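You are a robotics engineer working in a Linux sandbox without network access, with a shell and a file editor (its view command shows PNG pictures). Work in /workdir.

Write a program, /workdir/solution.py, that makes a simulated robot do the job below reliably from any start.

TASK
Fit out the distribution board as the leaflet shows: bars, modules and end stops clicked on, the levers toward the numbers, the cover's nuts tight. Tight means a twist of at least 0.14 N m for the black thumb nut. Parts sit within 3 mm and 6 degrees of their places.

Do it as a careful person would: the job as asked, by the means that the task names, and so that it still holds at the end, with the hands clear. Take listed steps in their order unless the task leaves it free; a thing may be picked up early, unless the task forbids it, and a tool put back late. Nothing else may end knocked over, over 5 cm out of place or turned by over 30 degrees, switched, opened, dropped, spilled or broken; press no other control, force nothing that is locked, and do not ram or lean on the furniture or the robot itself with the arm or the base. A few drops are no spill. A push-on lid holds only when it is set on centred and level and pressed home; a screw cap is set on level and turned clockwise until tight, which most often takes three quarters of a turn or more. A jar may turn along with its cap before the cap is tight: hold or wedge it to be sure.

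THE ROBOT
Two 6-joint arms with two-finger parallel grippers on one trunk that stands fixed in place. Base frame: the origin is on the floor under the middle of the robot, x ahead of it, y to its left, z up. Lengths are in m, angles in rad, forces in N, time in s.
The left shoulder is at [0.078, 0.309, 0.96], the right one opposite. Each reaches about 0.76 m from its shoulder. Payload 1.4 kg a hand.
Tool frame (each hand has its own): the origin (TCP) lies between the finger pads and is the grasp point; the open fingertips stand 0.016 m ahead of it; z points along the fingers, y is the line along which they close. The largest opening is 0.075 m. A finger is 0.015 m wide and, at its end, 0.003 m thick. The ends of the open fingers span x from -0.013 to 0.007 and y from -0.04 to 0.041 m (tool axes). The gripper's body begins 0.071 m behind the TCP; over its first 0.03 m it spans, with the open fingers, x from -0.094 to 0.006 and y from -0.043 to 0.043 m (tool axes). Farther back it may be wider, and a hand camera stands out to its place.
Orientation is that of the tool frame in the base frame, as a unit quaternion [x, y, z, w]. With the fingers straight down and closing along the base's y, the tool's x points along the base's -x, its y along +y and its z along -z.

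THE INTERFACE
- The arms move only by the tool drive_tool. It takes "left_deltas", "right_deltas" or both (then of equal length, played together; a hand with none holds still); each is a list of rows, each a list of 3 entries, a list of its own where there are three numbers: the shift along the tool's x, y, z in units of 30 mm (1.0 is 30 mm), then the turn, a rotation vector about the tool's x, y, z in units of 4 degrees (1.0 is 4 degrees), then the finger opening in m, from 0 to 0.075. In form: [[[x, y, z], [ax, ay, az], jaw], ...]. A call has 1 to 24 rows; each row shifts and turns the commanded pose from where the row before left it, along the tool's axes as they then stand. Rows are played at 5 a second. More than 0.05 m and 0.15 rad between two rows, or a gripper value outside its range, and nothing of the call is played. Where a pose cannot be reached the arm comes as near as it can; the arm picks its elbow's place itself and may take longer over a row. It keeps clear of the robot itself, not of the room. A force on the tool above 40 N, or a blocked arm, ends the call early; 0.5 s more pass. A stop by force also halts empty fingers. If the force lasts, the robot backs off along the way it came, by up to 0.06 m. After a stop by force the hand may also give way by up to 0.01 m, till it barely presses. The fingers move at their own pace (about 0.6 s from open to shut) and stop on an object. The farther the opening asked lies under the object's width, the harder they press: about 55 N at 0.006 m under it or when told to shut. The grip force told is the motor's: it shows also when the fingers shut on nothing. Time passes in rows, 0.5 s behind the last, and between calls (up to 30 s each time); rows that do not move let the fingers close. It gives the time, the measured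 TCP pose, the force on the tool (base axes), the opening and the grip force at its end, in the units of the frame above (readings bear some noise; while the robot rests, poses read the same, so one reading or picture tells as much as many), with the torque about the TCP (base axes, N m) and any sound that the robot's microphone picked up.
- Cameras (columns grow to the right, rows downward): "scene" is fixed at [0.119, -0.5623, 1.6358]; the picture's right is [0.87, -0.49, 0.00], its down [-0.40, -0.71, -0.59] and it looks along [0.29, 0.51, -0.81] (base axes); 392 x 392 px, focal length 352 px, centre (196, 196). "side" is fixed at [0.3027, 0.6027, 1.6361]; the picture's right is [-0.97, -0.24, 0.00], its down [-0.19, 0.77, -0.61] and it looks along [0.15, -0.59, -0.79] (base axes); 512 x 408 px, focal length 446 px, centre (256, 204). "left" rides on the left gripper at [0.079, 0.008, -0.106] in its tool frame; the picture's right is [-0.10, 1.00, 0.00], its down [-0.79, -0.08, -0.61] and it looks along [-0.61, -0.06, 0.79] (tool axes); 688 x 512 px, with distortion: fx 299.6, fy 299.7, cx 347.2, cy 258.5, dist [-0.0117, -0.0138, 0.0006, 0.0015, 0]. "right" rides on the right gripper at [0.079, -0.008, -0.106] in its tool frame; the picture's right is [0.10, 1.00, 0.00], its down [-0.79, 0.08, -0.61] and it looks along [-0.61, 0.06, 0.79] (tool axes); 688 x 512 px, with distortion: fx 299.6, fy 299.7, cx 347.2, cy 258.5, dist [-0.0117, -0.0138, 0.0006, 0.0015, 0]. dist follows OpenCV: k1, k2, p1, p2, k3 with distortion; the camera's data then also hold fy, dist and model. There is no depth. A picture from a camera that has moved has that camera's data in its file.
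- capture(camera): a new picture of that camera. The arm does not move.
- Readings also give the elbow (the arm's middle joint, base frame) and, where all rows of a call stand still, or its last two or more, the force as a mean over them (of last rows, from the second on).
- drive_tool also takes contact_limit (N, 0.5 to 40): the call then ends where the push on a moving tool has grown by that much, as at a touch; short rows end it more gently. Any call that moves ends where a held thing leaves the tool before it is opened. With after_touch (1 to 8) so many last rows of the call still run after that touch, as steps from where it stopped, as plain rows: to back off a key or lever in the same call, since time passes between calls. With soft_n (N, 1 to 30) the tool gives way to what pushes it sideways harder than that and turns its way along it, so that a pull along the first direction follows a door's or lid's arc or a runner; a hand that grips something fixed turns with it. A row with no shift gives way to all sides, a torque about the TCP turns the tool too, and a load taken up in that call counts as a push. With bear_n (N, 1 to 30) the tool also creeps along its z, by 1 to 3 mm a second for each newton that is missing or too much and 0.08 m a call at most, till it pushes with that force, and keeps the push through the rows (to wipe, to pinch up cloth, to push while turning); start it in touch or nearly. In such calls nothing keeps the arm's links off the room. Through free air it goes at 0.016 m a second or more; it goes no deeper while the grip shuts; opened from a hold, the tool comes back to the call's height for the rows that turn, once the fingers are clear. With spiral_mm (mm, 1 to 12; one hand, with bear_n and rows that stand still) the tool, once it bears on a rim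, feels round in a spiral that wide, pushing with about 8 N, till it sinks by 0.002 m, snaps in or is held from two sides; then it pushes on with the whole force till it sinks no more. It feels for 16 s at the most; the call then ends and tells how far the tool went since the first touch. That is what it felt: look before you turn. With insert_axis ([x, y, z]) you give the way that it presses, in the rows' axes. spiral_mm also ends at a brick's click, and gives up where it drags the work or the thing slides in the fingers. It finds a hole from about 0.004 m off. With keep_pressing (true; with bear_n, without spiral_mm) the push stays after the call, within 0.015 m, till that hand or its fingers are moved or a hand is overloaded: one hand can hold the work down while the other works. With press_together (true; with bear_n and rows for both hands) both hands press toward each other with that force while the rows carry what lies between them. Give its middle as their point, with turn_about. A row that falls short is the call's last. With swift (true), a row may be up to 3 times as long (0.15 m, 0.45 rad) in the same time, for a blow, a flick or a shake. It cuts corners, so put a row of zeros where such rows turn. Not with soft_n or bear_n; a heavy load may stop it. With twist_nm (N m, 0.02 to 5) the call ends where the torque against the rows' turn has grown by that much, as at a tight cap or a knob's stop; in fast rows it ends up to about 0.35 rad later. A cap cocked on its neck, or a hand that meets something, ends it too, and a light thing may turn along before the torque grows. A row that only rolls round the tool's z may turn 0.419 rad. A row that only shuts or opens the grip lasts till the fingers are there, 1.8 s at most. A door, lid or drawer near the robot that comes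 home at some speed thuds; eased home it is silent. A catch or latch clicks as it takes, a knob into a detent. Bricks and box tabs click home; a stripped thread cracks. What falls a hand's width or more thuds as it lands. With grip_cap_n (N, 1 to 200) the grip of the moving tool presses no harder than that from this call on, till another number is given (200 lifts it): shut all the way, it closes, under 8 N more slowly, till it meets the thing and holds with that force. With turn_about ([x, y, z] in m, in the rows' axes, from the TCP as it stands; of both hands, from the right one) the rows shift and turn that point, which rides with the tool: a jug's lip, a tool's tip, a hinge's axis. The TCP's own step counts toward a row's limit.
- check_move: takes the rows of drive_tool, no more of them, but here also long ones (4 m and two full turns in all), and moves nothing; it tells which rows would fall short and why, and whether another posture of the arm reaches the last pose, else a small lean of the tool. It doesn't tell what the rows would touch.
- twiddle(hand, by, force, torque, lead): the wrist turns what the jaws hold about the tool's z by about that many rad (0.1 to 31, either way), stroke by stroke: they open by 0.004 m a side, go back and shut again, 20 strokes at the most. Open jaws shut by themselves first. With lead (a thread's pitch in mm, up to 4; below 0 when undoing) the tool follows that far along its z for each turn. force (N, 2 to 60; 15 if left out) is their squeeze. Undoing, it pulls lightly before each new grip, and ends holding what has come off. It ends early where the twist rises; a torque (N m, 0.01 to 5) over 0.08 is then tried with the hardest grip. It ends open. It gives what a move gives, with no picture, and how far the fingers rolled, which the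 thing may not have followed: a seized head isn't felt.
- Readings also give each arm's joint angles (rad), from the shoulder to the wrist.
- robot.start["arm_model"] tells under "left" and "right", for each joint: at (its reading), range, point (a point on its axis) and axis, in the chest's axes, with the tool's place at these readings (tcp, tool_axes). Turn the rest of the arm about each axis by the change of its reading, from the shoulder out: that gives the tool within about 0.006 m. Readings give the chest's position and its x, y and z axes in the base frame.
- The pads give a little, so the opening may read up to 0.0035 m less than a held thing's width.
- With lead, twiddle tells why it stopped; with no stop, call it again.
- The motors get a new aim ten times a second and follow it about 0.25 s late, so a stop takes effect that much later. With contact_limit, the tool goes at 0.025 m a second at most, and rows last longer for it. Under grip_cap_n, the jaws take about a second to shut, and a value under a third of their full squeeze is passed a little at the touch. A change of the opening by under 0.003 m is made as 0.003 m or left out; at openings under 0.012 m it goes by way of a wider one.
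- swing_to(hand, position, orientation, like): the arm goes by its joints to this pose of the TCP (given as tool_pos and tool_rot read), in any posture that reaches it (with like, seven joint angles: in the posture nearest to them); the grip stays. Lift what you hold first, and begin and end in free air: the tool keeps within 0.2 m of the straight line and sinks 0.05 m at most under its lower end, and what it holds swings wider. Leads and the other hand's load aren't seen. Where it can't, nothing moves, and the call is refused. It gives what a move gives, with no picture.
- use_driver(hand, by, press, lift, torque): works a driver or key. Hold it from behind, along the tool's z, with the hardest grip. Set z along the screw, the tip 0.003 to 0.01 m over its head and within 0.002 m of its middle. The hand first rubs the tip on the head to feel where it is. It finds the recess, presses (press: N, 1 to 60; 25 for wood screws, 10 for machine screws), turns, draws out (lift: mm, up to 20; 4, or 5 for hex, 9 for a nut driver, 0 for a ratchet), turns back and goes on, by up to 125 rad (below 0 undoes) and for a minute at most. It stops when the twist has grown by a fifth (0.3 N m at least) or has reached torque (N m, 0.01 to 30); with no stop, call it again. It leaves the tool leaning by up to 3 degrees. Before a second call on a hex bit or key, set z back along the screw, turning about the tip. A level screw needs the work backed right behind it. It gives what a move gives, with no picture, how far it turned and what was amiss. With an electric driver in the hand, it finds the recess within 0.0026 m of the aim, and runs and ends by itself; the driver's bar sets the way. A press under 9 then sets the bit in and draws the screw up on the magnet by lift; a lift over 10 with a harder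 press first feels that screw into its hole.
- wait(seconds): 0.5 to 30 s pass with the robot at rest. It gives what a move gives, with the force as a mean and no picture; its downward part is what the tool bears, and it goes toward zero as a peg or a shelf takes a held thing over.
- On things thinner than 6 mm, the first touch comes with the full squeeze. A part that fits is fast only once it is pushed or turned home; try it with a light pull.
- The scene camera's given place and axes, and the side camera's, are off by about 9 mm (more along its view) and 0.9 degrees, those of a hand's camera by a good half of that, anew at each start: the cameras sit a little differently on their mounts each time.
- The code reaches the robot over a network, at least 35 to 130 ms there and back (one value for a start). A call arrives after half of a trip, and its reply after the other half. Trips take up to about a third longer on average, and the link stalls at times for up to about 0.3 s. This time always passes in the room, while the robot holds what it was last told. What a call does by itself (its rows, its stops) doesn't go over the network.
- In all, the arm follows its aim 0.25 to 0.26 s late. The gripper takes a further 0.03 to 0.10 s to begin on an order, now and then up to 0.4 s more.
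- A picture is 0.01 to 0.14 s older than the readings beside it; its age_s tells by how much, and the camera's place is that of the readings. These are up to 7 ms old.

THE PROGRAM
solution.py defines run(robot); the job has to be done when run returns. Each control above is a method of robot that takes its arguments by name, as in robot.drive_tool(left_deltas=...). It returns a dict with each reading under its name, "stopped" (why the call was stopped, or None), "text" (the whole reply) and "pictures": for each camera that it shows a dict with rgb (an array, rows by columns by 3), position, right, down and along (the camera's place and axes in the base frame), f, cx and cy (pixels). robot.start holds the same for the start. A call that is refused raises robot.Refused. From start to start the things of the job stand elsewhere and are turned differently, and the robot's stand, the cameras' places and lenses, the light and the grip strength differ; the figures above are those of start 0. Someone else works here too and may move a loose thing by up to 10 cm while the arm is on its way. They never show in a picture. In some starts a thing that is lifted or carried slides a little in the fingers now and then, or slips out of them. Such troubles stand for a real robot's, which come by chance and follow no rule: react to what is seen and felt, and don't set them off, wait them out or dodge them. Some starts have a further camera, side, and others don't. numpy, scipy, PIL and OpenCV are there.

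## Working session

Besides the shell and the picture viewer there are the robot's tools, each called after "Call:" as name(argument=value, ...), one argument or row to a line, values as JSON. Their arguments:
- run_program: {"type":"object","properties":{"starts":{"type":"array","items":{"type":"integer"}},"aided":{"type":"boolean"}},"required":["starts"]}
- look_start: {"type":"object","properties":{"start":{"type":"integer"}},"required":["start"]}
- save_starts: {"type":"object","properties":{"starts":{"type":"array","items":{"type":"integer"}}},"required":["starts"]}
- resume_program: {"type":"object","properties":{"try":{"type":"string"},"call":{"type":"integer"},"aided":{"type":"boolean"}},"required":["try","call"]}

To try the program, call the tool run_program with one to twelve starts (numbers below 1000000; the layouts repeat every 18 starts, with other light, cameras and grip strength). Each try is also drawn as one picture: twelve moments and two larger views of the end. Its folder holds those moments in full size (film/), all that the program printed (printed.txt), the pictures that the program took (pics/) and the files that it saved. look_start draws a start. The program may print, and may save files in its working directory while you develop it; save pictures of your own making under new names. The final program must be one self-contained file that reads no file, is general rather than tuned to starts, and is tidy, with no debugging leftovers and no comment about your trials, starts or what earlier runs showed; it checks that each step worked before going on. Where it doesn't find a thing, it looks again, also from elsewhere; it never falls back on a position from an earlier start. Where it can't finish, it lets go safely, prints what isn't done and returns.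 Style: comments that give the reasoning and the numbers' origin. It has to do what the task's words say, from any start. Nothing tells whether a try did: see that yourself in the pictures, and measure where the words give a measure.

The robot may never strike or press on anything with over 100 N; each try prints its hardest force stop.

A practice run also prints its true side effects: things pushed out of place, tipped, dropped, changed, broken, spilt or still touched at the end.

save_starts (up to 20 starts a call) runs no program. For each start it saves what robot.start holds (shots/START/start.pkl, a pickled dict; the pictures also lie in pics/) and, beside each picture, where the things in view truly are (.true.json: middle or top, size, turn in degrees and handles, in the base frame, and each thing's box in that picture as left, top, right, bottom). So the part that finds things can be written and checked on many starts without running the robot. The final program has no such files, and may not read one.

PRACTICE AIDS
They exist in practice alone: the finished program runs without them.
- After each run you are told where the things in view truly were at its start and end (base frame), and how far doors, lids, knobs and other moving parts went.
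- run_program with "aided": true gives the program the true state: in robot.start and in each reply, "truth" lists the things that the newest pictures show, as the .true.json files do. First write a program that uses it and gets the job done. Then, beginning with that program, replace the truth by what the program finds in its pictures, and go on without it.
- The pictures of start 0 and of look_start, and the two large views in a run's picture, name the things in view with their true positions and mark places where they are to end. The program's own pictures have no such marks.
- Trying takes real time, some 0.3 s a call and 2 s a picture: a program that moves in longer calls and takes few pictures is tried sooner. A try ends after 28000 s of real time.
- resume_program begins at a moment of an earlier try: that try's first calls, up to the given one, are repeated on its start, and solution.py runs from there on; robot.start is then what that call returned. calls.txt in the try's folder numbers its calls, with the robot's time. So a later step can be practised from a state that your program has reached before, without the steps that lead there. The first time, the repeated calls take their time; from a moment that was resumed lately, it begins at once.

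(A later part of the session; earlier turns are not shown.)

```bash
cd /workdir; cat src/o_job.py; cat dev/build.py; cat dev/full.py; cat dev/head.txt
```

```text
# ---------------------------------------------------------------------------
# The job
# ---------------------------------------------------------------------------
# Joint angles, the same for both arms, from which the hands' cameras see the whole table from several sides.
SURVEY = np.array([(0.06, 0.34, 1.5, 1.37, 1.42, 0.03), (0.18, 0.58, 1.33, 1.1, 2.0, -1.75), (0.55, 0.41, 1.66, 0.84, 2.26, -1.88),
                   (0.38, 0.45, 1.45, 1.25, 1.6, 0.6), (0.08, 0.72, 1.19, 1.26, 0.9, 1.82), (-0.31, 0.68, 1.44, 0.73, 0.97, 1.93)])
MOST_TROUBLES, MOST_ACTIONS = 14, 60  # for one part


def move_both(scene, q):
    play({arm: [q, q] for arm in scene.arms})


def calibrate_cameras(scene):
    for q in SURVEY:
        move_both(scene, q)
        shots = []
        for jaw in (WIDE_OPEN, 0.04, 0.012):
            for arm in scene.arms:
                arm.jaw = jaw
            play({arm: [q] * 3 for arm in scene.arms})
            shots.append([(arm.picture(), arm.width) for arm in scene.arms])
        with contextlib.suppress(Trouble):
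            for arm, own in zip(scene.arms, zip(*shots)):
                calibrate_camera(arm, own)
            return
    raise Trouble("the hands' cameras do not show the fingers")


def survey(scene, vary=0.0):
    """Look over the whole table and find every loose thing. With `vary` (rad) it looks from other places."""
    views = []
    # The first two joints vary only outward and upward, which keeps the hands off each other and off the parts.
    for q in SURVEY + vary * (np.random.default_rng().uniform(-1, 1, SURVEY.shape) - (1, 1, 0, 0, 0, 0)):
        move_both(scene, q)
        views.append([scene.view(arm) for arm in scene.arms])
    move_both(scene, HOME)
    views = [view for k in (0, 3, 4, 2, 5, 1) for view in views[k]]  # those that show the base best come first
    first = not scene.fixtures
    if first:
        scene.calibrate(views)
    for view in views:
        scene.anchor(view)
    if first:
        scene.find_fixtures(views)
    scene.find_things(views, tumbled=not first)
    scene.surveyed = True
    if DEBUG: print('SURVEY', *['%s %s %s%.2f' % (t.kind.name, t.middle(), '' if t.flat else 'PROPPED ', t.score) for t in scene.things if not t.fitted], 'missing %s' % [k for k in KINDS if scene.missing(KINDS[k])], sep='\n  ')


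def choose(scene, kind, seat):
    """The loose thing of a kind for a seat: the one in hand, else the leftmost for a seat on the left."""
    loose = [thing for thing in scene.things if thing.kind is kind and not thing.fitted]
    side = 1 if seat[1, 3] > scene.base.T[1, 3] else -1
    return max(loose, key=lambda thing: side * thing.middle()[1] + any(arm.held is thing for arm in scene.arms), default=None)


def advance(scene, thing, seat, doubt, park=False, away_from=None):
    """Do the next step that brings a thing nearer to its seat or, to park it, to a free place. Gives that step's verb."""
    if DEBUG: save_state('a%d' % scene.arms[0].robot.n, scene, scene.arms[0].robot)
    planner = Planner(scene, thing, doubt, away_from=away_from)
    steps, cost = planner.plan(seat, park)
    if not steps and not np.isfinite(planner.starts()[0]).any():
        step = planner.drag()
        blocker = not step and not park and blocker_of(scene, thing)
        if blocker:
            put_aside(scene, blocker, doubt, thing)
            return "clear"
        steps = [step or planner.drag(0)]
    elif not steps and (park or planner.holder):
        steps = [planner.way_down()]
    if not any(steps):
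        raise Trouble("there is no way to bring the %s to its seat" % thing.kind.name)
    if DEBUG: print('PLAN', thing.kind.name, show_steps(steps), '%.1f' % cost, 't=%.0f call %d cpu %.0f' % (scene.arms[0].robot.t, scene.arms[0].robot.n, time.process_time()))
    step = steps[0]
    try:
        ACTIONS[step.verb](scene, thing, *steps)
    except Trouble:
        if not any(arm.has_lost() for arm in scene.arms):  # a slip comes by chance; anything else may happen again
            scene.letdowns.append((step.arm, step.T @ step.grasp))
        raise
    return step.verb


def put_aside(scene, thing, doubt, away_from=None):
    seat = seat_of(scene, dict(SEATS)[thing.kind.name])
    for _ in range(6):
        if advance(scene, thing, seat, doubt, True, away_from).endswith("down") and thing.flat:
            return
    raise Trouble("the %s cannot be put aside" % thing.kind.name)


def in_the_way(scene, wanted):
    """A thing other than the wanted one that is in a hand or lies in the base; or None."""
    held = [arm.held for arm in scene.arms if arm.held]
    strays = [thing for thing in scene.things if not thing.fitted and thing.shape is not COVER and overlap(thing, scene.base) > 0.5]
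    return next((thing for thing in held or strays if thing is not wanted), None)


def recover(scene):
    """After a trouble: forget what has been dropped and get the hands clear."""
    for arm in scene.arms:
        if arm.has_lost():
            scene.forget(arm.held)
            arm.held = None
    for arm in scene.arms:
        with contextlib.suppress(Trouble):
            if height_of(arm.bodies()) < 0.08:
                rise(scene, arm)


def install(scene, kind, seat):
    """Bring one part to its seat, whatever happens on the way. Gives whether it is there."""
    thing, troubles, surveys, scene.letdowns = None, 0, 0, []
    for _ in range(MOST_ACTIONS):
        try:
            thing, doubt = thing if thing and thing.fitted else choose(scene, kind, seat), min(0.3 * troubles, 1.0)
            stray = in_the_way(scene, thing)
            if thing and thing.fitted:
                if thing.shape is NUT:
                    tighten(scene, thing, doubt)
                return True
            if not (thing and scene.surveyed or any(arm.held for arm in scene.arms)):
                for arm in scene.arms:
                    go_home(scene, arm)
                survey(scene, min(0.08 * surveys, 0.16))
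                surveys += 1
            elif stray:
                put_aside(scene, stray, doubt)
            else:
                advance(scene, thing, seat, doubt)
        except Trouble as trouble:
            print("%s: %s" % (kind.name, trouble))
            troubles += 1
            recover(scene)
            if troubles % 3 == 0 and not any(arm.held for arm in scene.arms):  # perhaps things are not as believed
                for known in [known for known in scene.things if not known.fitted]:
                    if known is thing or not known.flat or troubles == 9:
                        scene.forget(known)
        if troubles > MOST_TROUBLES or surveys > 5 + troubles:
            break
    return False


def begin(scene):
    """Get to know the cameras, the arms and the table. Gives whether that worked."""
    for attempt in range(4):
        try:
            calibrate_cameras(scene)
            survey(scene, min(0.08 * attempt, 0.16))
            return True
        except Trouble as trouble:
            print("looking round: %s" % trouble)
    return False


def leave(scene):
    """Put down whatever is still in a hand, and take the hands away."""
    for arm in scene.arms:
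        for doubt in (0.0, 0.5, 1.0):
            try:
                if arm.held:
                    put_aside(scene, arm.held, doubt)
                go_home(scene, arm)
            except Trouble as trouble:
                print("leaving: %s" % trouble)
                recover(scene)
        if arm.held:  # no set-down could be planned: lower it until it touches
            with contextlib.suppress(Trouble):
                arm.follow(arm.line(shifted(arm.tool(), -(height_of(arm.bodies()) + 3 * MM) * Z), 8 * MM), False, contact_limit=12)
                let_go(arm, JAW_ROOM)
                rise(scene, arm)


def run(robot):
    scene, to_do = Scene(robot), list(SEATS)
    if begin(scene):
        while to_do and install(scene, KINDS[to_do[0][0]], seat_of(scene, to_do[0][1])):
            to_do.pop(0)
    leave(scene)
    print("Not done: %s." % ", ".join(name for name, _ in to_do) if to_do else "The board is fitted out and closed.")
"""concatenate src into dev/lib.py (with dev helpers) and import it"""
import glob,sys,os,importlib.util
def source(): return ''.join(open(f).read() for f in sorted(glob.glob('/workdir/src/[a-y]_*.py')))
def load():
    import types
    m=types.ModuleType('lib'); sys.modules['lib']=m
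    for f in ('dv',): exec(compile(open('/workdir/dev/%s.py'%f).read(),'/workdir/dev/%s.py'%f,'exec'),m.__dict__)
    return m
import sys; sys.path.insert(0,'/workdir/dev'); import build; lib=build.load(); globals().update({k:v for k,v in vars(lib).items() if not k.startswith('__')})
lib.DEBUG=1
@logged
def run(robot): dev_run(robot,per_part=220)
import sys; sys.path.insert(0,'/workdir/dev'); import build; lib=build.load(); globals().update({k:v for k,v in vars(lib).items() if not k.startswith('__')})
```

```bash
cd /workdir; cp -r src backup/src_07; cat src/a_geom.py src/b_solids.py src/c_models.py
```

```text
import contextlib
import itertools
import math
import re
from collections import namedtuple

import cv2
import numpy as np
from scipy.spatial import ConvexHull
from scipy.spatial.distance import cdist
from scipy.spatial.transform import Rotation

cv2.setNumThreads(1)
MM = 1e-3
DEG = math.pi / 180
X, Y, Z = np.eye(3)


# ---------------------------------------------------------------------------
# Poses (4 x 4 matrices). A twist is [shift, rotation vector] about a pivot.
# ---------------------------------------------------------------------------
def rx(a):
    c, s = math.cos(a), math.sin(a)
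    return np.array([[1.0, 0, 0], [0, c, -s], [0, s, c]])


def ry(a):
    c, s = math.cos(a), math.sin(a)
    return np.array([[c, 0, s], [0, 1.0, 0], [-s, 0, c]])


def rz(a):
    c, s = math.cos(a), math.sin(a)
    return np.array([[c, -s, 0], [s, c, 0], [0, 0, 1.0]])


def skew(v):
    return np.array([[0, -v[2], v[1]], [v[2], 0, -v[0]], [-v[1], v[0], 0.0]])


def cross(a, b):
    return np.array([a[1] * b[2] - a[2] * b[1], a[2] * b[0] - a[0] * b[2], a[0] * b[1] - a[1] * b[0]])


def norm(v):
    return math.sqrt(float(np.dot(v, v)))


def unit(v):
    return np.asarray(v, float) / max(norm(v), 1e-12)


def rot(v):
    a = norm(v)
    if a < 1e-12:
        return np.eye(3)
    k = skew(np.asarray(v) / a)
    return np.eye(3) + math.sin(a) * k + (1 - math.cos(a)) * k @ k


def rotvec(R):
    v = 0.5 * np.array([R[2, 1] - R[1, 2], R[0, 2] - R[2, 0], R[1, 0] - R[0, 1]])
    s, c = norm(v), 0.5 * (np.trace(R) - 1)
    if c < -0.9:
        return Rotation.from_matrix(R).as_rotvec()
    return v * (math.atan2(s, c) / s) if s > 1e-12 else v


def pose(p=(0, 0, 0), R=None):
    T = np.eye(4)
    T[:3, 3] = p
    if R is not None:
        T[:3, :3] = R
    return T


def inv(T):
    return pose(-T[:3, :3].T @ T[:3, 3], T[:3, :3].T)


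def apply(T, P):
    return np.asarray(P) @ T[:3, :3].T + T[:3, 3]


def shifted(T, d):
    return pose(T[:3, 3] + d, T[:3, :3])


def twisted(T, twist, pivot=None):
    pivot = T[:3, 3] if pivot is None else pivot
    Q = rot(twist[3:])
    return pose(pivot + Q @ (T[:3, 3] - pivot) + twist[:3], Q @ T[:3, :3])


def twist_between(A, B):
    """The twist about A's origin that takes A to B."""
    return np.concatenate([B[:3, 3] - A[:3, 3], rotvec(B[:3, :3] @ A[:3, :3].T)])


def blend(A, B, s):
    return twisted(A, s * twist_between(A, B))


def frame(y, z):
    """The rotation with the given y and z axes."""
    return np.column_stack([cross(y, z), y, z])


def heading(T, axis=0):
    return math.atan2(T[1, axis], T[0, axis])


# ---------------------------------------------------------------------------
# Shapes. Every thing is a set of convex solids, which serve for predicting
# its edges in a picture and for keeping clear of it.
# ---------------------------------------------------------------------------
# Rough colours in even light. Only the direction of the step from one colour
# to the next is used, so a colour cast does not matter.
COLOURS = {
    "wood": (165, 122, 72), "plastic": (200, 197, 189), "paper": (222, 220, 214), "rail": (150, 153, 158),
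    "slot": (70, 70, 72), "black": (36, 36, 36), "grey": (108, 110, 112), "rib": (88, 92, 100),
    "red": (180, 38, 32), "yellow": (215, 170, 42), "blue": (48, 86, 170), "green": (50, 148, 68),
    "orange": (215, 95, 30), "copper": (185, 88, 38), "brass": (175, 140, 50), "steel": (170, 170, 170),
    "charcoal": (66, 66, 68), "hole": (20, 18, 16), "tab": (135, 138, 145), "stand": (150, 108, 66), "finger": (52, 52, 52), "unknown": (128, 128, 128),
}
PAINT = {name: i for i, name in enumerate(COLOURS)}
PALETTE = np.array(list(COLOURS.values()), float)


class Solid:
    """The convex hull of some points (given in mm, kept in m)."""

    def __init__(self, points, paint, print_only=False, smooth=False):
        self.corners = np.array(points, float) * MM
        self.paint, self.print_only, self.smooth = PAINT[paint], print_only, smooth
        planes = ConvexHull(self.corners / MM).equations
        self.planes = planes[np.unique(np.round(planes, 4) + 0.0, axis=0, return_index=True)[1]] * [1, 1, 1, MM]

    def edges(self):
        on = np.abs(self.corners @ self.planes[:, :3].T + self.planes[:, 3]) < 1e-7
        shared = on.T.astype(int) @ on
        for i, j in zip(*np.nonzero(np.triu(shared, 1) == 2)):
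            a, b = self.corners[on[:, i] & on[:, j]]
            # A print has no thickness to speak of: its outline is that of its top.
            if not self.print_only or min(a[2], b[2]) > self.corners[:, 2].max() - 1e-7:
                yield a, b, i, j


def box(xs, ys, zs, paint, print_only=False):
    return Solid([(x, y, z) for x in xs for y in ys for z in zs], paint, print_only)


def decal(xs, ys, z, paint, layer=1):
    return box(xs, ys, (z - 0.01, z + 0.02 * layer), paint, True)


def rod(x, y, radius, zs, paint, sides=12, print_only=False):
    ring = [(x + radius * math.cos(a), y + radius * math.sin(a)) for a in np.arange(sides) * 2 * math.pi / sides]
    return Solid([(u, v, z) for u, v in ring for z in zs], paint, print_only, True)


class Shape:
    def __init__(self, solids, spacing=3.0):
        self.solids = solids
        self.planes = np.vstack([s.planes for s in solids]).astype(np.float32)
        self.first = np.cumsum([0] + [len(s.planes) for s in solids])[:-1]
        self.paints = np.array([s.paint for s in solids])
        corners = np.vstack([s.corners for s in solids])
        self.low, self.high = corners.min(0), corners.max(0)
        self.lows = np.array([s.corners.min(0) for s in solids], np.float32)
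        self.highs = np.array([s.corners.max(0) for s in solids], np.float32)
        self.middle, self.radius = (self.low + self.high) / 2, norm(self.high - self.low) / 2
        self.corners = np.vstack([s.corners for s in solids if not s.print_only])
        points, tangents, source = [], [], []
        for k, s in enumerate(solids):
            for a, b, i, j in s.edges():
                length = norm(b - a) / MM
                if length < (1.0 if s.smooth else 1.9):
                    continue
                # Long edges get their samples farther apart: they would outvote the short ones.
                n = max(1, round(length / (spacing * max(1.0, math.sqrt(length / 40)))))
                for f in (np.arange(n) + 0.5) / n:
                    points.append(a + f * (b - a))
                    tangents.append(unit(b - a))
                    source.append((k, i, j))
        points = np.array(points)
        outside = self.depth(points) > -0.2 * MM
        self.points, self.tangents, self.source = points[outside], np.array(tangents)[outside], np.array(source)[outside]

    def depth(self, P):
        """Signed distance of points to the shape (negative inside; a little short near edges)."""
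        d = np.asarray(P, np.float32) @ self.planes[:, :3].T + self.planes[:, 3]
        return np.maximum.reduceat(d, self.first, axis=1).min(1)

    def cast(self, origin, rays):
        """Distance, paint and normal where the rays first meet the shape."""
        slope = rays.astype(np.float32) @ self.planes[:, :3].T
        slope[slope == 0] = 1e-9
        t = -(self.planes[:, :3] @ origin.astype(np.float32) + self.planes[:, 3]) / slope
        entering = np.where(slope < 0, t, np.float32(-np.inf))
        near = np.maximum.reduceat(entering, self.first, axis=1)
        far = np.minimum.reduceat(np.where(slope < 0, np.float32(np.inf), t), self.first, axis=1)
        near[(near > far) | (near < 0)] = np.inf
        k = near.argmin(1)
        dist = near[np.arange(len(k)), k]
        face = (entering == dist[:, None]).argmax(1)
        return dist, self.paints[k], self.planes[face, :3]


class Body:
    """A shape at a pose."""

    def __init__(self, shape, T):
        self.shape, self.T = shape, T

    def middle(self):
        return apply(self.T, self.shape.middle)


def cast(bodies, origin, rays, table):
    """What unit rays from one point meet first: distance, paint, normal and the body's index (-1: the table)."""
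    normal = np.tile(table[:3, 2], (len(rays), 1))
    dist = ((table[:3, 3] - origin) @ table[:3, 2]) / np.minimum(rays @ table[:3, 2], -1e-3)
    paint, owner = np.full(len(rays), PAINT["wood"]), np.full(len(rays), -1)
    for k, body in enumerate(bodies):
        R, shape = body.T[:3, :3], body.shape
        o, d = (origin - body.T[:3, 3]) @ R, rays @ R
        d[d == 0] = 1e-9
        a, b = (shape.low - 1e-4 - o) / d, (shape.high + 1e-4 - o) / d
        enter, leave = np.minimum(a, b).max(1), np.maximum(a, b).min(1)
        chosen = np.nonzero((enter <= leave) & (leave > 0) & (enter < dist))[0]
        for i in range(0, len(chosen), 1500):
            sel = chosen[i:i + 1500]
            t, p, n = shape.cast(o, d[sel])
            hit = t < dist[sel] + 1e-4 * (owner[sel] < 0)
            sel = sel[hit]
            dist[sel], paint[sel], normal[sel], owner[sel] = t[hit], p[hit], n[hit] @ R.T, k
    return dist, paint, normal, owner


def clearance(bodies, obstacles, enough=0.03):
    """The least gap between two sets of bodies, negative where they overlap; larger gaps than `enough` read as that."""
    least = enough
    for a in bodies:
        for b in obstacles:
            if norm(a.middle() - b.middle()) - a.shape.radius - b.shape.radius < least:
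                relative = inv(b.T) @ a.T
                # Two convex solids that overlap have an edge of one inside the other.
                for points, shape in ((apply(relative, a.shape.points), b.shape), (apply(inv(relative), b.shape.points), a.shape)):
                    margin = max(least, 0.0)
                    points = points[((points > shape.low - margin) & (points < shape.high + margin)).all(1)]
                    if len(points):
                        least = min(least, float(shape.depth(points).min()))
    return least


# ---------------------------------------------------------------------------
# The parts (mm, measured in close pictures). Each is given as it sits in the
# board: x away from the robot, y along the rail, origin under its middle.
# ---------------------------------------------------------------------------
FLOOR, RAIL_TOP, WALL_TOP, POST_TOP = 4.0, 11.5, 26.0, 67.0
FOOT = 6.5  # height at which modules and end stops stand when on the rail
STUD_Y = 133.0
THREAD, PITCH = 6.0, 1.0  # a nut drops onto the thread so far above the cover, and goes down so much with a turn
SEAT_BORDERS = (122, 108, 72, 36, 18, 0, -18, -36, -54, -72, -90, -108, -122)
BANDS = ("red", "black", "yellow", "blue", "blue", "red", "green", "red", "green")


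def make_base():
    walls = (FLOOR, WALL_TOP)
    solids = [box((-80, 80), (-146, 146), (0, FLOOR), "plastic"), box((76, 80), (-146, 146), walls, "plastic"),
              box((-80, -76), (-47.5, 47.5), walls, "plastic"), box((-17.5, 17.5), (-122, 122), (FLOOR, RAIL_TOP), "rail")]
    for s in (1, -1):
        solids += [box((-76, 76), (s * 142, s * 146), walls, "plastic"),
                   box((-80, -76), (s * 72.5, s * 146), walls, "plastic"),
                   box((s * 27, s * 33), (-119, 119), (FLOOR, FOOT), "plastic"),
                   box((53, 69), (s * 15, s * 109), (FLOOR, 13), "plastic"),
                   rod(0, s * STUD_Y, 5.7, (FLOOR, POST_TOP), "plastic"), rod(0, s * STUD_Y, 2.9, (POST_TOP, 79.5), "steel"),
                   rod(61, s * 24, 2.4, (13, 19), "plastic", 8), rod(61, s * 100, 2.4, (13, 19), "plastic", 8)]
    solids += [decal((-52, -44), ys, FLOOR, band) for *ys, band in zip(SEAT_BORDERS[1:], SEAT_BORDERS[2:], BANDS)]
    solids += [decal((-3, 3), (a - 3, b + 3), RAIL_TOP, "slot") for a, b in zip(SEAT_BORDERS, SEAT_BORDERS[1:])]
    return Shape(solids)


def make_module(width, band):
    h = width / 2 - 0.2
    solids = [box((-42.5, 42.5), (-h, h), (5, 46), "plastic"), box((-22.5, 22.5), (-h, h), (46, 70), "plastic"),
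              box((-42.5, -18), (-h, h), (0, 5), "plastic"), box((18, 42.5), (-h, h), (0, 5), "plastic")]
    if band:
        solids += [box((-18.7, -12.8), (3 - h, h - 3), (70, 76), band), decal((8, 21.3), (1 - h, h - 1), 70, band),
                   decal((-13, -3), (3 - h, h - 3), 70, "slot")]
        solids += [decal((s * 34.6, s * 38.4), (y - 4.4, y + 4.4), 46, "black")
                   for s in (1, -1) for y in ((0,) if width < 20 else (-9, 9))]
    if band == "black":  # the leakage breaker's test button
        solids.append(box((10.5, 18.5), (-12, -1), (70, 71.5), "orange"))
    return Shape(solids, 2.5)


def make_bar(colour):
    return Shape([box((-6.05, 6.05), (-44.9, 44.9), (0, 13.8), colour), box((-3.9, 3.9), (-39.9, 39.9), (13.8, 21.7), "brass")], 2.5)


def make_busbar():
    solids = [box((-3, 3), (-62, 62), (7.4, 12.4), "copper")]
    solids += [box((-1, 1), (y - 3, y + 3), (0, 7.4), "copper") for y in range(-54, 55, 18)]
    solids += [box((-3, 3), (y - 8.8, y + 8.8), (12.4, 20.4), "tab") for y in (-40, 0, 40)]
    return Shape(solids, 2.0)


def make_cover():
    top = (40, 43)
    solids = []
    for s in (1, -1):
        solids += [box((s * 23.5, s * 80), (-146, 146), top, "plastic"),
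                   box((-23.5, 23.5), (s * 108.5, s * 146), top, "plastic"),
                   box((s * 77, s * 80), (-146, 146), (0, top[0]), "plastic"),
                   box((-77, 77), (s * 143, s * 146), (0, top[0]), "plastic"),
                   box((s * 53.2, s * 59.4), (-70, 70), (top[1], 61), "rib"),
                   rod(0, s * STUD_Y, 3.3, (top[1] - 0.01, top[1] + 0.02), "slot", 10, True)]
        for layer, (paint, half, near, far) in enumerate((("black", 14.5, 39.5, 65.5), ("yellow", 11.5, 42.5, 64))):
            corners = ((far, 95 - half), (far, 95 + half), (near, 95))
            solids.append(Solid([(s * x, -s * y, top[1] + dz) for x, y in corners for dz in (-0.01, 0.02 + 0.02 * layer)],
                                paint, True))
    return Shape(solids)


BASE, COVER, BUSBAR = make_base(), make_cover(), make_busbar()
STOP = Shape([box((-24, 24), (-5, 5), (5, 40), "grey"), box((-24, -18), (-5, 5), (0, 5), "grey"),
              box((18, 24), (-5, 5), (0, 5), "grey")], 2.0)
ENTRY = Shape([box((-6.85, -2.6), (-15.6, 15.6), (0, 21.1), "black"), box((2.6, 6.85), (-15.6, 15.6), (0, 21.1), "black"),
               box((-2.6, 2.6), (-12, 12), (0, 21.1), "black")], 2.0)
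NUT = Shape([rod(0, 0, 11, (4, 13.8), "charcoal", 20), rod(0, 0, 6, (0, 4), "charcoal"),
             rod(0, 0, 3.2, (13.79, 13.82), "hole", 10, True)], 2.0)
REST = Shape([box((s * 1.7, s * 11), (-65, 65), (0, 12), "stand") for s in (1, -1)])
PLATFORM = Shape([box((0, 185), (-600, 600), (700, 865), "unknown")], 8)  # under the arms, in the base frame, with a margin


# A finger in slices: z, its back and front in x, and its thickness (tool frame, from its outline in the hand's camera).
FINGER_SLICES = ((16.5, -5, 6, 2.5), (7, -14.2, 7, 3.6), (-3, -21.4, 6.5, 5.6), (-15, -28, 7.2, 7.8),
                 (-29, -36.7, 7, 14.2), (-45, -50, 7, 21))


def make_finger(s, paint, pad=0.0):
    rings = [[(x, s * y, z + pad) for x in (back - pad, front + pad) for y in (0.45 - pad, 0.45 + thick + pad)]
             for z, back, front, thick in FINGER_SLICES]
    root = [(x, s * y, z) for x, z in ((9, -72), (9, -43), (-95, -46), (-95, -72)) for y in (-0.5, 26)]
    return Shape([Solid(a + b, paint) for a, b in zip(rings, rings[1:])] + [Solid(root, "unknown")], 2.5)


def make_palm(side):
    """The gripper's body, the wrist and the camera, whose own front is left out so as not to block its view."""
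    lens = pose((79, 8 * side, -106), ry(-37.5 * DEG))
    camera = apply(lens, [(x, y, z) for x in (-22, 22) for y in (-23, 23) for z in (-14, -30)])
    return Shape([box((-95, 10), (-47, 47), (-101, -50), "unknown"), rod(-44, 0, 35, (-205, -101), "unknown", 8),
                  Solid(camera, "unknown"), box((-15, 62), (-20, 20), (-140, -122), "unknown")], 7.0)


PAD = 10 * MM * Z  # the middle of the pads at the fingertips
FINGERTIP = 16 * MM * Z
FINGERS = [make_finger(s, "finger") for s in (1, -1)]
FINGER_MASKS = [make_finger(s, "unknown", 0.8) for s in (1, -1)]
PALMS = {side: make_palm(side) for side in (1, -1)}


def fingers_at(shapes, T, jaw):
    return [Body(shape, T @ pose((0, s * jaw / 2, 0))) for s, shape in zip((1, -1), shapes)]


def hand_at(side, T, jaw):
    return fingers_at(FINGERS, T, jaw) + [Body(PALMS[side], T)]
```

```bash
cd /workdir; cat src/h_things.py; cat src/m_seats.py
```

```text
# ---------------------------------------------------------------------------
# Kinds of things, and finding them on the table
# ---------------------------------------------------------------------------
HALF_TURN = pose(R=rz(math.pi))
UPRIGHT, ON_TOP = [np.eye(3)], [rx(math.pi)]
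ON_FLANK, ON_FACE = [rx(90 * DEG), rx(-90 * DEG)], [ry(90 * DEG), ry(-90 * DEG)]
# A module that has fallen may also rest on the edges of its nose and of a shoulder, or on its lever.
ON_EDGES, ON_LEVER = [ry(129.8 * DEG), ry(-128.7 * DEG)], [ry(170.4 * DEG)]


class Kind:
    """A shape, how many there are, the ways in which it usually lies, those in which it may lie after a fall, and the
    turns that leave it the same."""

    def __init__(self, name, count, shape, rests, tumbles=(), same=()):
        self.name, self.count, self.shape = name, count, shape
        self.same = [np.eye(4)] + list(same)
        self.rests, self.tumbles = [self.resting(R) for R in rests], [self.resting(R) for R in tumbles]

    def resting(self, R):
        """Its pose when it lies in this way on the plane z = 0, with its middle over the origin."""
        middle = R @ self.shape.middle
        return pose((-middle[0], -middle[1], -(self.shape.corners @ R[2]).min()), R)


BASE_KIND = Kind("base", 1, BASE, UPRIGHT)
KINDS = {kind.name: kind for kind in (
    [Kind("cover", 1, COVER, UPRIGHT, [], [HALF_TURN])]
    + [Kind(band + " breaker", BANDS[2:].count(band), make_module(18, band), UPRIGHT + ON_FLANK, ON_FACE + ON_EDGES + ON_LEVER)
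       for band in ("yellow", "blue", "red", "green")]
    + [Kind(band + " bar", 1, make_bar(band), UPRIGHT + ON_FACE[:1], ON_TOP, [HALF_TURN]) for band in ("blue", "green")]
    + [Kind("main switch", 1, make_module(36, "red"), UPRIGHT + ON_FLANK, ON_FACE + ON_EDGES + ON_LEVER),
       Kind("leakage breaker", 1, make_module(36, "black"), UPRIGHT + ON_FLANK, ON_FACE + ON_EDGES + ON_LEVER),
       Kind("blank module", 1, make_module(18, None), UPRIGHT + ON_FLANK[:1], ON_FACE[:1] + ON_EDGES[:1] + ON_TOP, [HALF_TURN]),
       Kind("busbar", 1, BUSBAR, UPRIGHT + ON_FACE[:1], [], [HALF_TURN]),
       Kind("end stop", 2, STOP, UPRIGHT + ON_FLANK[:1], ON_FACE[:1] + ON_TOP, [HALF_TURN]),
       Kind("cable entry", 2, ENTRY, UPRIGHT + ON_FACE[:1], ON_FLANK[:1], [HALF_TURN]),
       Kind("thumb nut", 2, NUT, UPRIGHT, ON_TOP)])}


class Thing(Body):
    def __init__(self, kind, T):
        super().__init__(kind.shape, T)
        self.kind = kind
        self.fitted = False
        self.flat = True  # it lies on the bare table, which tells its height and tilt


def is_bar(thing):
    return thing.kind.name.endswith(" bar")


def look_alikes(thing):
    """Other kinds and poses that would fill nearly the same outline."""
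    shape = thing.shape
    if shape is BUSBAR:  # its pins repeat every 18 mm
        return [(thing.kind, thing.T @ pose((0, y * MM, 0))) for y in (-18, 18)]
    if shape.high[2] > 0.072:  # a module with a lever: the other way round, or with another colour
        return [(kind, thing.T @ turn) for kind in KINDS.values() for turn in (np.eye(4), HALF_TURN)
                if np.allclose(kind.shape.high, shape.high) and (kind is not thing.kind or turn is HALF_TURN)]
    return []


def footprint(body):
    return cv2.convexHull(apply(body.T, body.shape.corners)[:, :2].astype(np.float32))[:, 0]


def overlap(a, b):
    """The share of the smaller footprint that lies in the other."""
    a, b = footprint(a) / MM, footprint(b) / MM
    return cv2.intersectConvexConvex(a, b)[0] / min(cv2.contourArea(a), cv2.contourArea(b))


class TableMap:
    """The colours that some views show at each place and height over the table, on a grid in the frame T.

    What the hands and the known bodies hide or explain is left out. Beside the table all counts as bare.
    """

    CELL, BORDER = 2 * MM, 30

    def __init__(self, views, T, low, high, known=()):
        self.views, self.T, self.low, self.layers = views, T, np.array(low) - self.BORDER * self.CELL, {}
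        high = np.array(high) + self.BORDER * self.CELL
        self.places = np.moveaxis(np.mgrid[self.low[0]:high[0]:self.CELL, self.low[1]:high[1]:self.CELL], 0, -1)
        self.beside = np.pad(np.zeros(np.array(self.places.shape[:2]) - 2 * self.BORDER, bool), self.BORDER, constant_values=True)
        self.free = [self.uncovered(view, known) for view in views]

    def uncovered(self, view, known):
        coarse = np.mgrid[2:view.size[1]:6, 2:view.size[0]:6][::-1]
        eye, rays = view.T[:3, 3], view.rays(coarse.reshape(2, -1).T)
        owner = cast(view.hand + list(known), eye, rays, shifted(TABLE, -9 * Z))[3]
        # The floor would pass for a dark thing, so beyond the table's edge only plain white counts.
        cell = (apply(inv(self.T), eye + rays * cast([], eye, rays, TABLE)[0][:, None])[:, :2] - self.low) / self.CELL
        on_table = ((cell > self.BORDER) & (cell < np.array(self.beside.shape) - self.BORDER)).all(1)
        free = (owner < 0) & (on_table | (colour_chances(view)[WHITE, coarse[1], coarse[0]].ravel() > 235))
        free = cv2.erode(free.reshape(coarse.shape[1:]).astype(np.uint8), np.ones((2, 2), np.uint8))
        return cv2.resize(free, tuple(view.size.tolist()), interpolation=cv2.INTER_NEAREST)

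    def layer(self, level, family):
        """The mean chance (0 to 255) of a family at a height of so many cells. Wood counts if any view shows it."""
        if (level, family) not in self.layers:
            shape = self.places.shape[:2]
            # Every fourth cell is projected and the rest filled in between.
            P = apply(self.T, np.insert(self.places[::4, ::4] + 1.5 * self.CELL, 2, level * self.CELL, axis=2))
            total, weights = np.zeros(shape, np.float32), np.full(shape, 1e-3, np.float32)
            for view, free in zip(self.views, self.free):
                ray = P - view.T[:3, 3]
                reach = np.linalg.norm(ray, axis=2)
                # Near and steep views are sharper and less often blocked.
                weight = (ray[..., 2] / reach) ** 2 * (0.3 / reach) * (ray @ view.T[:3, 2] > 0.5 * reach)
                fine = cv2.resize(np.dstack([view.project(P), weight]).astype(np.float32), None, fx=4, fy=4)[:shape[0], :shape[1]]
                uv = np.ascontiguousarray(fine[..., :2])
                weight = fine[..., 2] * cv2.remap(free, uv, None, cv2.INTER_NEAREST)
                seen = cv2.remap(colour_chances(view)[family], uv, None, cv2.INTER_LINEAR)
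                total = np.maximum(total, seen * (weight > 0.05)) if family == WOOD else total + seen * weight
                weights += weight
            total = np.where(self.beside | (weights < 0.05), 200, total) if family == WOOD else total / weights
            self.layers[level, family] = total.astype(np.uint8)
        return self.layers[level, family]

    def candidates(self, kind, rest, count, taken=(), angles=None):
        """The likeliest poses of a thing that lies in a given way: its top's colours, with wood all round."""
        body = Body(kind.shape, rest)
        corners = apply(rest, kind.shape.corners)
        half = corners.max(0)[:2]
        step = max(1.5 * MM, math.sqrt(4 * half[0] * half[1] / 400))
        xs, ys = (np.arange(-(h // step + 0.5), h // step + 1) * step for h in half + 5 * MM)
        xy = np.stack(np.meshgrid(xs, ys), -1).reshape(-1, 2)
        eye = 20 * Z
        rays = np.column_stack([xy, np.zeros(len(xy))]) - eye
        rays /= np.linalg.norm(rays, axis=1, keepdims=True)
        dist, paint, _, owner = cast([body], eye, rays, np.eye(4))
        level = np.round((eye[2] + dist * rays[:, 2]) / self.CELL).astype(int)
        family = FAMILY[paint]
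        gap = kind.shape.depth(apply(inv(rest), np.column_stack([xy, np.full(len(xy), corners[:, 2].mean())])))
        use = np.where(owner == 0, True, gap > 2.5 * MM)
        xy, level, family = xy[use], level[use], family[use]
        # Few heights, and at most 40 samples of a family, keep the search quick.
        for value in np.unique(level):
            if (level == value).sum() < 4:
                family[level == value] = -1
        rng = np.random.default_rng(0)
        groups = [rng.permutation(np.nonzero(family == f)[0]) for f in np.unique(family[family >= 0])]
        weights = np.array([len(group) ** 0.3 for group in groups])
        groups = [group[:40] for group in groups]

        # Only places near enough of its most telling colour, and outside the things found so far, are tried.
        key = max(set(family) - {WOOD, -1}, key=lambda f: (f > BLACK and f != BRASS, (family == f).sum()))
        mine = np.nonzero(family == key)[0]
        near = int(np.linalg.norm(xy[mine], axis=1).min() / self.CELL) + 3
        likely = cv2.blur(self.layer(int(np.median(level[mine])), key), (3, 3)) > 60
        likely = cv2.dilate(likely.astype(np.uint8), np.ones((2 * near + 1,) * 2, np.uint8))
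        likely[self.beside] = 0
        for thing in taken:
            outline = footprint(Body(thing.shape, inv(self.T) @ thing.T))
            cv2.fillConvexPoly(likely, ((outline - self.low) / self.CELL).astype(np.int32)[:, ::-1], 0)
        stride = 1 if kind.shape.radius < 0.025 else 2 if kind.shape.radius < 0.1 else 3
        cells = np.argwhere(likely[::stride, ::stride]) * stride
        if angles is None:
            whole = 2 * math.pi / (len(kind.same) if abs(rest[2, 2]) > 0.9 else 1)
            angles = np.arange(0, whole, min(15 * DEG, 6 * MM / norm(half))) if kind.shape is not NUT else np.zeros(1)
        columns = likely.shape[1]
        flat, scores = cells @ (columns, 1), np.ones((len(angles), len(cells)), np.float32)
        for angle, score in zip(angles, scores):
            shifts = np.round(xy @ rz(angle)[:2, :2].T / self.CELL).astype(int) @ (columns, 1)
            # A product over the families: each of them has to be there.
            for group, weight in zip(groups, weights / weights.sum()):
                total = sum(self.layer(level[i], family[i]).take(flat + shifts[i], mode="clip").astype(np.uint16) for i in group)
                score *= (0.02 + total / (255 * len(group))) ** weight
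        found = []
        for _ in range(count if len(cells) else 0):
            here = np.linalg.norm(cells - cells[scores.max(0).argmax()], axis=1) * self.CELL < max(0.02, half.min())
            local, best = scores[:, here], scores.max()
            # A nearly square thing may suit a place at several angles.
            for _ in range(3):
                a, k = np.unravel_index(local.argmax(), local.shape)
                if local[a, k] > max(0.25, 0.88 * best):
                    found.append((local[a, k], self.T @ pose((*self.places[tuple(cells[here][k])], 0), rz(angles[a])) @ rest))
                local[np.cos(angles - angles[a]) > 0.6] = 0
            scores[:, here] = 0
        return found


# The leaflet's steps in their order: what goes where (mm, in the board's frame).
SEATS = ([("blue bar", (61, 62, 14)), ("green bar", (61, -62, 14)), ("cable entry", (-78, 60, FLOOR)), ("cable entry", (-78, -60, FLOOR)),
          ("main switch", (0, 90, FOOT)), ("leakage breaker", (0, 54, FOOT))]
         + [(band + " breaker", (0, 27 - 18 * k, FOOT)) for k, band in enumerate(BANDS[2:])]
         + [("blank module", (0, -99, FOOT)), ("end stop", (0, 113, FOOT)), ("end stop", (0, -113, FOOT)),
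            ("busbar", (-36.5, -27, FOOT + 46 - 7.4)), ("cover", (0, 0, POST_TOP - 40)),
            ("thumb nut", (0, STUD_Y, POST_TOP + 3 + THREAD)), ("thumb nut", (0, -STUD_Y, POST_TOP + 3 + THREAD))])


def seat_of(scene, place):
    return scene.base.T @ pose(np.array(place) * MM)
```

```bash
cd /workdir; cat src/i_scene.py
```

```text
# ---------------------------------------------------------------------------
# What is known of the scene, and how pictures improve it
# ---------------------------------------------------------------------------
def calibrate_camera(arm, shots):
    """Where the camera truly sits on the hand, from the outlines of the fingers at some openings."""
    along, pivot = arm.mount[:3, 2], arm.mount[:3, 3]
    doubt = spread(4.5, 0.4)
    doubt[:3, :3] += np.outer(along, along) * (6 * MM) ** 2
    backdrop, T = pose((0, 0, 0.6), DOWN), arm.mount
    for _ in range(2):
        T, covariance, scores = pose(T[:3, 3], arm.mount[:3, :3]), doubt, []
        for picture, jaw in shots:
            found = fit(View(picture, T), fingers_at(FINGERS, np.eye(4), jaw), [Body(PALMS[arm.side], np.eye(4))],
                        backdrop, pivot, covariance + spread(0.1, 0.01))
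            T, covariance = inv(found.move) @ T, found.covariance
            scores.append(found.score)
    if np.median(scores) < 0.5:
        raise Trouble("the %s camera does not show its fingers clearly" % arm.name)
    arm.mount = T


def pose_doubt(thing, shift, turn):
    """The covariance of a loose thing's pose, from so many mm and degrees in the ways in which it is free."""
    return spread((shift, shift, 0.01), (0.01, 0.01, turn)) if thing.flat else spread(shift, 1.5 * turn)


def merit(thing, edges, colours):
    """How well a thing suits a picture, 2 at the most. Off the bare table white suits anywhere, so there the colours
    count only as far as the edges bear them out."""
    return edges + (colours if thing.flat else min(colours, edges + 0.2))


def swivelled(grip, degrees):
    """A grip in which the thing has turned about the pads."""
    return twisted(grip, np.concatenate([np.zeros(3), degrees * DEG * Y]), PAD)


class Scene:
    def __init__(self, robot):
        self.calibration = Calibration()
        left, right = self.arms = [Arm(robot, name, self.calibration) for name in ("left", "right")]
        left.other, right.other = right, left
        self.base = Thing(BASE_KIND, self.calibration.board())
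        self.fixtures = []  # the busbar's stand, the leaflet and the robot's own platform
        self.table_low, self.table_high = np.array([-0.3, -0.6]), np.array([0.38, 0.6])  # in the board's frame
        self.things = []
        self.surveyed = False  # nothing has gone missing since the last look over the table
        self.letdowns = []  # the arm and the tool's pose of each step that has failed

    def view(self, arm, picture=None):
        """A new picture of a hand's camera."""
        view = View(picture or arm.picture(), None)
        view.arm, view.q, view.jaw = arm, arm.q, arm.width
        view.other_q, view.other_jaw = arm.other.q, arm.other.width
        self.place_camera(view)
        return view

    def place_camera(self, view):
        arm = view.arm
        tool, other = self.calibration.tool(arm.side, view.q), self.calibration.tool(-arm.side, view.other_q)
        view.T = tool @ arm.mount
        arm.carry()
        view.hand = (fingers_at(FINGER_MASKS, tool, view.jaw) + fingers_at(FINGER_MASKS, other, view.other_jaw)
                     + [Body(PALMS[arm.side], tool), Body(PALMS[-arm.side], other)])

    def board_parts(self):
        return [self.base] + [thing for thing in self.things if thing.fitted]

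    def anchor(self, view):
        """Learn the arm's errors from the base and the parts fitted to it."""
        calibration, pivot = self.calibration, self.base.T[:3, 3]
        calibration.move_to(view.arm.side, view.q)
        self.place_camera(view)
        H = -calibration.sensitivity(view.arm.side, view.q, pivot)
        prior = H @ calibration.P @ H.T + spread(0.1, 0.02)
        found = fit(view, self.board_parts(), [t for t in self.things if not t.fitted], TABLE, pivot, prior, True)
        if found.score > 0.45 and found.count > 60:
            calibration.learn(H, prior, found.twist, found.covariance)
            self.place_camera(view)
        return found

    def sight_base(self, view, guesses, doubt):
        """The best fit of the base from some guesses of its pose, as a sighting for the calibration; or None."""
        fits = [(fit(view, [Body(BASE, T)], [], TABLE, T[:3, 3], spread(20, 5), True, search=doubt), T) for T in guesses]
        fits = [(found.score, found, T) for found, T in fits if found.count > 120 and found.score > 0.52]
        if fits:
            _, found, T = max(fits, key=lambda entry: entry[0])
            return view.arm.side, view.q, view.arm.mount @ inv(view.T) @ found.move @ T, found.covariance
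        return None

    def calibrate(self, views):
        """Find the base in the survey's views, and from that the errors of both arms."""
        sightings = {}
        for view in views:
            self.place_camera(view)
            if any(seen.arm is view.arm for seen in sightings):
                # The slots in the rail repeat every 18 mm, so a fit can catch one slot off.
                guesses = [self.base.T @ pose((0, dy * MM, 0)) for dy in (0, 18, -18)]
            else:
                table = TableMap([view], TABLE, (0.3, -0.45), (0.75, 0.45))
                guesses = [T for _, T in table.candidates(BASE_KIND, BASE_KIND.rests[0], 4, angles=np.arange(-24, 25, 3) * DEG)]
            sighting = self.sight_base(view, guesses, spread((8, 8, 10), 1.5))
            if sighting:
                sightings[view] = sighting
                self.calibration.refit(sightings.values())
                self.base.T = self.calibration.board()
        if len({view.arm for view in sightings}) < 2:
            raise Trouble("the base is not seen by both hands")
        for view in views:
            self.place_camera(view)
        again = [self.sight_base(view, [self.base.T], spread(3, 0.5)) for view in views]
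        self.calibration.refit([sighting for sighting in again if sighting])
        self.base.T = self.calibration.board()
        self.calibration.fix_board()

    def others(self, thing):
        return [other for other in [self.base] + self.fixtures + self.things if other is not thing]

    def best_views(self, views, thing, count):
        """The views that show a thing largest and least hidden."""
        others, ranked = self.others(thing), []
        points = apply(thing.T, thing.shape.points[::max(1, len(thing.shape.points) // 25)])
        for view in views:
            rays = points - view.T[:3, 3]
            reach = np.linalg.norm(rays, axis=1)
            rays /= reach[:, None]
            shown = view.inside(view.project(points), 6) & (rays @ view.T[:3, 2] > 0.4)
            if shown.mean() > 0.5:
                shown &= cast(others + view.hand, view.T[:3, 3], rays, TABLE)[0] > reach - 3 * MM
                ranked.append((shown.mean() ** 2 / reach.mean(), view))
        return [view for worth, view in sorted(ranked, key=lambda entry: -entry[0])[:count] if worth > 0.4]

    def try_pose(self, views, kind, T, flat=True):
        """Refine a guess in the best views. Gives the thing and its merit."""
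        thing = Thing(kind, T)
        thing.flat = flat
        views, others = self.best_views(views, thing, 3), self.others(None)
        doubt, scores = pose_doubt(thing, 4, min(8.0, 0.35 / kind.shape.radius)), [(0.0, 1e-3)]
        for view in views + views[:1] * (not flat):
            pivot = thing.middle()
            prior = doubt + spread(1.2, 0.3)
            found = fit(view, [thing], others, TABLE, pivot, prior)
            colours, shown = colour_match(view, Body(kind.shape, found.move @ thing.T), others)
            scores.append((merit(thing, found.score, colours), shown + 0.05))
            if found.score > 0.4:
                gain = doubt @ np.linalg.inv(prior)
                thing.T = twisted(thing.T, gain @ found.twist, pivot)
                doubt = doubt - gain @ (prior - found.covariance) @ gain.T + pose_doubt(thing, 0.5, 0.5)
        scores, weights = np.transpose(scores)
        return thing, float(scores @ weights / weights.sum())

    def try_propped(self, views, thing):
        """A thing that lies on the base or the stand is higher than on the table, and may lean: try some ways."""
        long_axis = thing.T[:3, np.argmax(thing.shape.high - thing.shape.low)]
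        tried = []
        for lean in (0, 25, -25):
            T = twisted(thing.T, np.concatenate([3 * MM * Z, long_axis * lean * DEG]), thing.middle())
            while clearance([Body(thing.shape, T)], [self.base] + self.fixtures[:1]) < -2 * MM:
                T = shifted(T, 2 * MM * Z)
            tried.append(self.try_pose(views, thing.kind, T, False))
        return max(tried, key=lambda entry: entry[1])

    def forget(self, thing):
        self.things.remove(thing)
        self.surveyed = False

    def missing(self, kind):
        return kind.count - sum(thing.kind is kind for thing in self.things)

    def search(self, views, kinds, tumbled, rests=slice(None), in_base=False, enough=1.2):
        """Add the missing things of some kinds. Kinds that look alike compete for each place."""
        if not any(self.missing(kind) for kind in kinds):
            return
        taken, tried = self.things + self.fixtures[1:] + [self.base] * (not in_base), []
        table = TableMap(views, self.base.T, self.table_low, self.table_high, taken)
        for kind in kinds:
            for k, rest in enumerate(kind.rests + kind.tumbles if tumbled else kind.rests[rests]) if self.missing(kind) else ():
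                guesses = table.candidates(kind, rest, self.missing(kind) + 2, taken)
                for T in (T for score, T in guesses if score > 0.55 * guesses[0][0]):
                    thing, score = self.try_pose(views, kind, T)
                    if in_base and clearance([thing], [self.base] + self.fixtures[:1]) < -1 * MM:
                        thing, score = self.try_propped(views, thing)
                    tried.append((thing, score - 0.05 * (k >= len(kind.rests))))
        for thing, score in sorted(tried, key=lambda entry: -entry[1]):
            if score > enough and self.missing(thing.kind) and all(overlap(thing, other) < 0.3 for other in self.things):
                self.things.append(thing)
                thing.score = score
                self.reconsider(self.best_views(views, thing, 6), thing, 0.03)

    def agreement(self, views, body, others):
        """How well edges and colours agree with a body that is already in place, 2 at the most."""
        scores = [fit(view, [body], others, TABLE, body.middle(), spread(1.0, 0.5)).score + colour_match(view, body, others)[0]
                  for view in views]
        return sum(scores) / max(len(scores), 1)

    def reconsider(self, views, thing, margin):
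        """Change a thing for a look-alike that suits the views better by a margin. Gives whether it changed."""
        others = self.others(thing)
        best, change = self.agreement(views, thing, others) + margin, None
        if DEBUG and len(views) == 1 and look_alikes(thing): print('   * alike %s %.2f' % (thing.kind.name, best - margin), *['%s %.2f' % (kind.name[:3], self.agreement(views, Body(kind.shape, T), others)) for kind, T in look_alikes(thing)])
        for kind, T in look_alikes(thing):
            if kind is thing.kind or self.missing(kind) or any(t.kind is kind and not t.fitted for t in self.things):
                score = self.agreement(views, Body(kind.shape, T), others)
                if score > best:
                    best, change = score, (kind, T)
        if change:
            if DEBUG: print('   reconsidered', thing.kind.name, change[0].name, best)
            kind, thing.T = change
            if kind is not thing.kind and not self.missing(kind):
                twin = next(t for t in self.things if t.kind is kind and not t.fitted)
                twin.kind, twin.shape = thing.kind, thing.shape
            thing.kind, thing.shape = kind, kind.shape
        return bool(change)

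    def find_fixtures(self, views):
        """The table's edges, the leaflet behind the board, and the stand in front of it."""
        table = TableMap(views, self.base.T, self.table_low, self.table_high)
        wood = table.layer(0, WOOD) > 210
        xs, ys = table.places[:, 0, 0], table.places[0, :, 1]
        rows, columns = xs[wood.mean(1) > 0.2], ys[wood.mean(0) > 0.15]
        self.table_low, self.table_high = np.array([rows[0], columns[0]]), np.array([rows[-1], columns[-1]])
        # The leaflet is 0.4 m wide and leans back by 20 degrees from a line 0.3 m behind the board's middle.
        bare = np.convolve(wood[(xs > 0.31) & (xs < 0.34)].mean(0), np.ones(int(0.4 / table.CELL)), "same")
        y = ys[np.where(np.abs(ys) < 0.1, bare, np.inf).argmin()] / MM
        leaflet = Shape([Solid([(x, y + dy, z) for x, z in ((297, 0), (405, 310), (480, 0)) for dy in (-220, 220)], "unknown")], 8)
        stand = Body(REST, self.base.T @ pose((-0.135, 0, 0)))
        for view in self.best_views(views, stand, 2):
            found = fit(view, [stand], [self.base], TABLE, stand.middle(), spread((3, 3, 0.3), (0.1, 0.1, 2)))
            if found.score > 0.4:
                stand.T = found.move @ stand.T
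        self.fixtures = [stand, Body(leaflet, self.base.T), Body(PLATFORM, np.eye(4))]

    def find_things(self, views, tumbled):
        """Make sure of the loose things that are known, and look for the others. `tumbled`: they may have fallen."""
        for thing in [thing for thing in self.things if not thing.fitted]:
            self.things.remove(thing)
            again, score = self.try_pose(views, thing.kind, thing.T, thing.flat)
            if score > 1.3:
                self.things.append(again)
                again.score = score
        breakers = [KINDS[band + " breaker"] for band in ("yellow", "blue", "red", "green")]
        self.search(views, [KINDS["cover"]], tumbled)
        self.search(views, breakers, False, slice(1))
        self.search(views, [KINDS["busbar"]], tumbled, in_base=True, enough=1.0)
        for names, more in ((("blue bar", "green bar"), []), (("main switch", "leakage breaker", "blank module"), breakers),
                            (("end stop", "cable entry", "thumb nut"), [])):
            self.search(views, [KINDS[name] for name in names] + more * tumbled, tumbled)
        self.search(views, list(KINDS.values()), tumbled, in_base=tumbled, enough=1.0)

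    def locate(self, view, thing, shift=3.0, turn=4.0):
        """Measure a loose thing anew; it may be so many mm and degrees from where it is believed. Gives its score."""
        calibration, pivot, others = self.calibration, thing.middle(), self.others(thing)
        H = -calibration.sensitivity(view.arm.side, view.q, pivot)
        doubt = pose_doubt(thing, shift, turn)
        prior = H @ calibration.P @ H.T + doubt + spread(0.1, 0.05)
        found = fit(view, [thing], others, TABLE, pivot, prior)
        colours, shown = colour_match(view, Body(thing.shape, found.move @ thing.T), others)
        if found.score > 0.4 and found.score + colours > 0.9:
            calibration.learn(H, prior, found.twist, found.covariance)
            thing.T = twisted(thing.T, doubt @ np.linalg.solve(prior, found.twist), pivot)
            if view.arm.other.held is thing:
                view.arm.other.grip = view.arm.other.first_grip = inv(view.arm.other.tool()) @ thing.T
            self.place_camera(view)
        if DEBUG: print('   locate', thing.kind.name, 'edges %.2f/%d colours %.2f shown %.2f' % (found.score, found.count, colours, shown), found.twist[:3] / MM, found.twist[3:] / DEG)
        return merit(thing, found.score, colours)

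    def locate_offered(self, view):
        """Measure the thing in the other hand, which may have swivelled unseen by that hand's own camera."""
        giver, options = view.arm.other, []
        thing, others = giver.held, self.others(giver.held)
        for angle in range(-30, 31, 10):
            T = giver.tool() @ swivelled(giver.grip, angle)
            found = fit(view, [Body(thing.shape, T)], others, TABLE, apply(T, thing.shape.middle), spread(4, 4))
            options.append((found.score + colour_match(view, Body(thing.shape, found.move @ T), others)[0] - 0.003 * abs(angle), found.move @ T))
        score, T = max(options, key=lambda entry: entry[0])
        if DEBUG: print('   * offered', *['%.2f' % entry[0] for entry in options])
        if score < 1.1:
            raise Trouble("the %s hand does not see the %s" % (view.arm.name, thing.kind.name))
        giver.grip = giver.first_grip = inv(giver.tool()) @ T
        giver.grip_doubt = 1.5
        giver.carry()

    def fit_held(self, view, grip, doubt):
        """The best grip within about `doubt` mm or degrees of a given one, and its score. The flat jaws leave a thing
        little freedom but to slide and swivel."""
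        thing, tool = view.arm.held, view.T @ inv(view.arm.mount)
        body, axes = Body(thing.shape, tool @ grip), np.kron(np.eye(2), tool[:3, :3])
        pivot = body.middle()
        prior = axes @ spread((doubt, 0.4, doubt), np.array([0.4, 1.4, 0.4]) * doubt) @ axes.T
        found = fit(view, [body], self.others(thing), TABLE, pivot, moved_covariance(prior, apply(tool, PAD), pivot))
        # Only its apparent size tells its distance, and bevelled edges make that 0.3 mm unsure. So a change of
        # distance is believed as far as the thing is seen to have slid across the picture too.
        ray, twist = pivot - view.T[:3, 3], found.twist.copy()
        along = (twist[:3] @ unit(ray)) * unit(ray)
        unsure, slid = 0.3 * MM * norm(ray) / thing.shape.radius, norm(twist[:3] - along) + 0.3 * MM
        twist[:3] -= along * unsure ** 2 / (unsure ** 2 + slid ** 2)
        return found.score, inv(tool) @ twisted(body.T, twist, pivot)

    def locate_held(self, view):
        """Measure how the thing sits in the hand. One picture leaves some of that open, so the grip as it was first
        known is kept in mind until another suits the picture clearly better: then the thing has slid."""
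        arm = view.arm
        colours, shown = colour_match(view, arm.held, self.others(arm.held))
        shown /= max(colour_match(view, arm.held, [])[1], 1e-3)
        if shown < 0.55:
            return
        score, grip = self.fit_held(view, arm.first_grip, arm.grip_doubt)
        tries = [self.fit_held(view, swivelled(arm.grip, angle), 5.0) for angle in ((0,) if score > 0.4 else (0, -20, 20))]
        # Seen end on, a swivelled thing looks much the same, so the larger the swivel, the more proof it needs.
        other_score, other = max(((found - 0.5 * norm(twist_between(arm.grip, T)[3:]), T) for found, T in tries), key=lambda entry: entry[0])
        if DEBUG: print('   held', arm.held.kind.name, 'edges %.2f/0 colours %.2f shown %.2f' % (score, colours, shown), grip_change(arm.first_grip, grip), 'wide %.2f' % other_score, grip_change(arm.first_grip, other))
        if other_score > max(score + 0.1, 0.42) and shown > 0.93:  # the edge of what hides it would pass for its own
            if DEBUG: print('   * slid', grip_change(arm.first_grip, other), '%.2f %.2f' % (score, other_score))
            arm.grip = arm.first_grip = other
            arm.grip_doubt = 1.5
        elif score > 0.4:
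            arm.grip = grip
        arm.carry()
```

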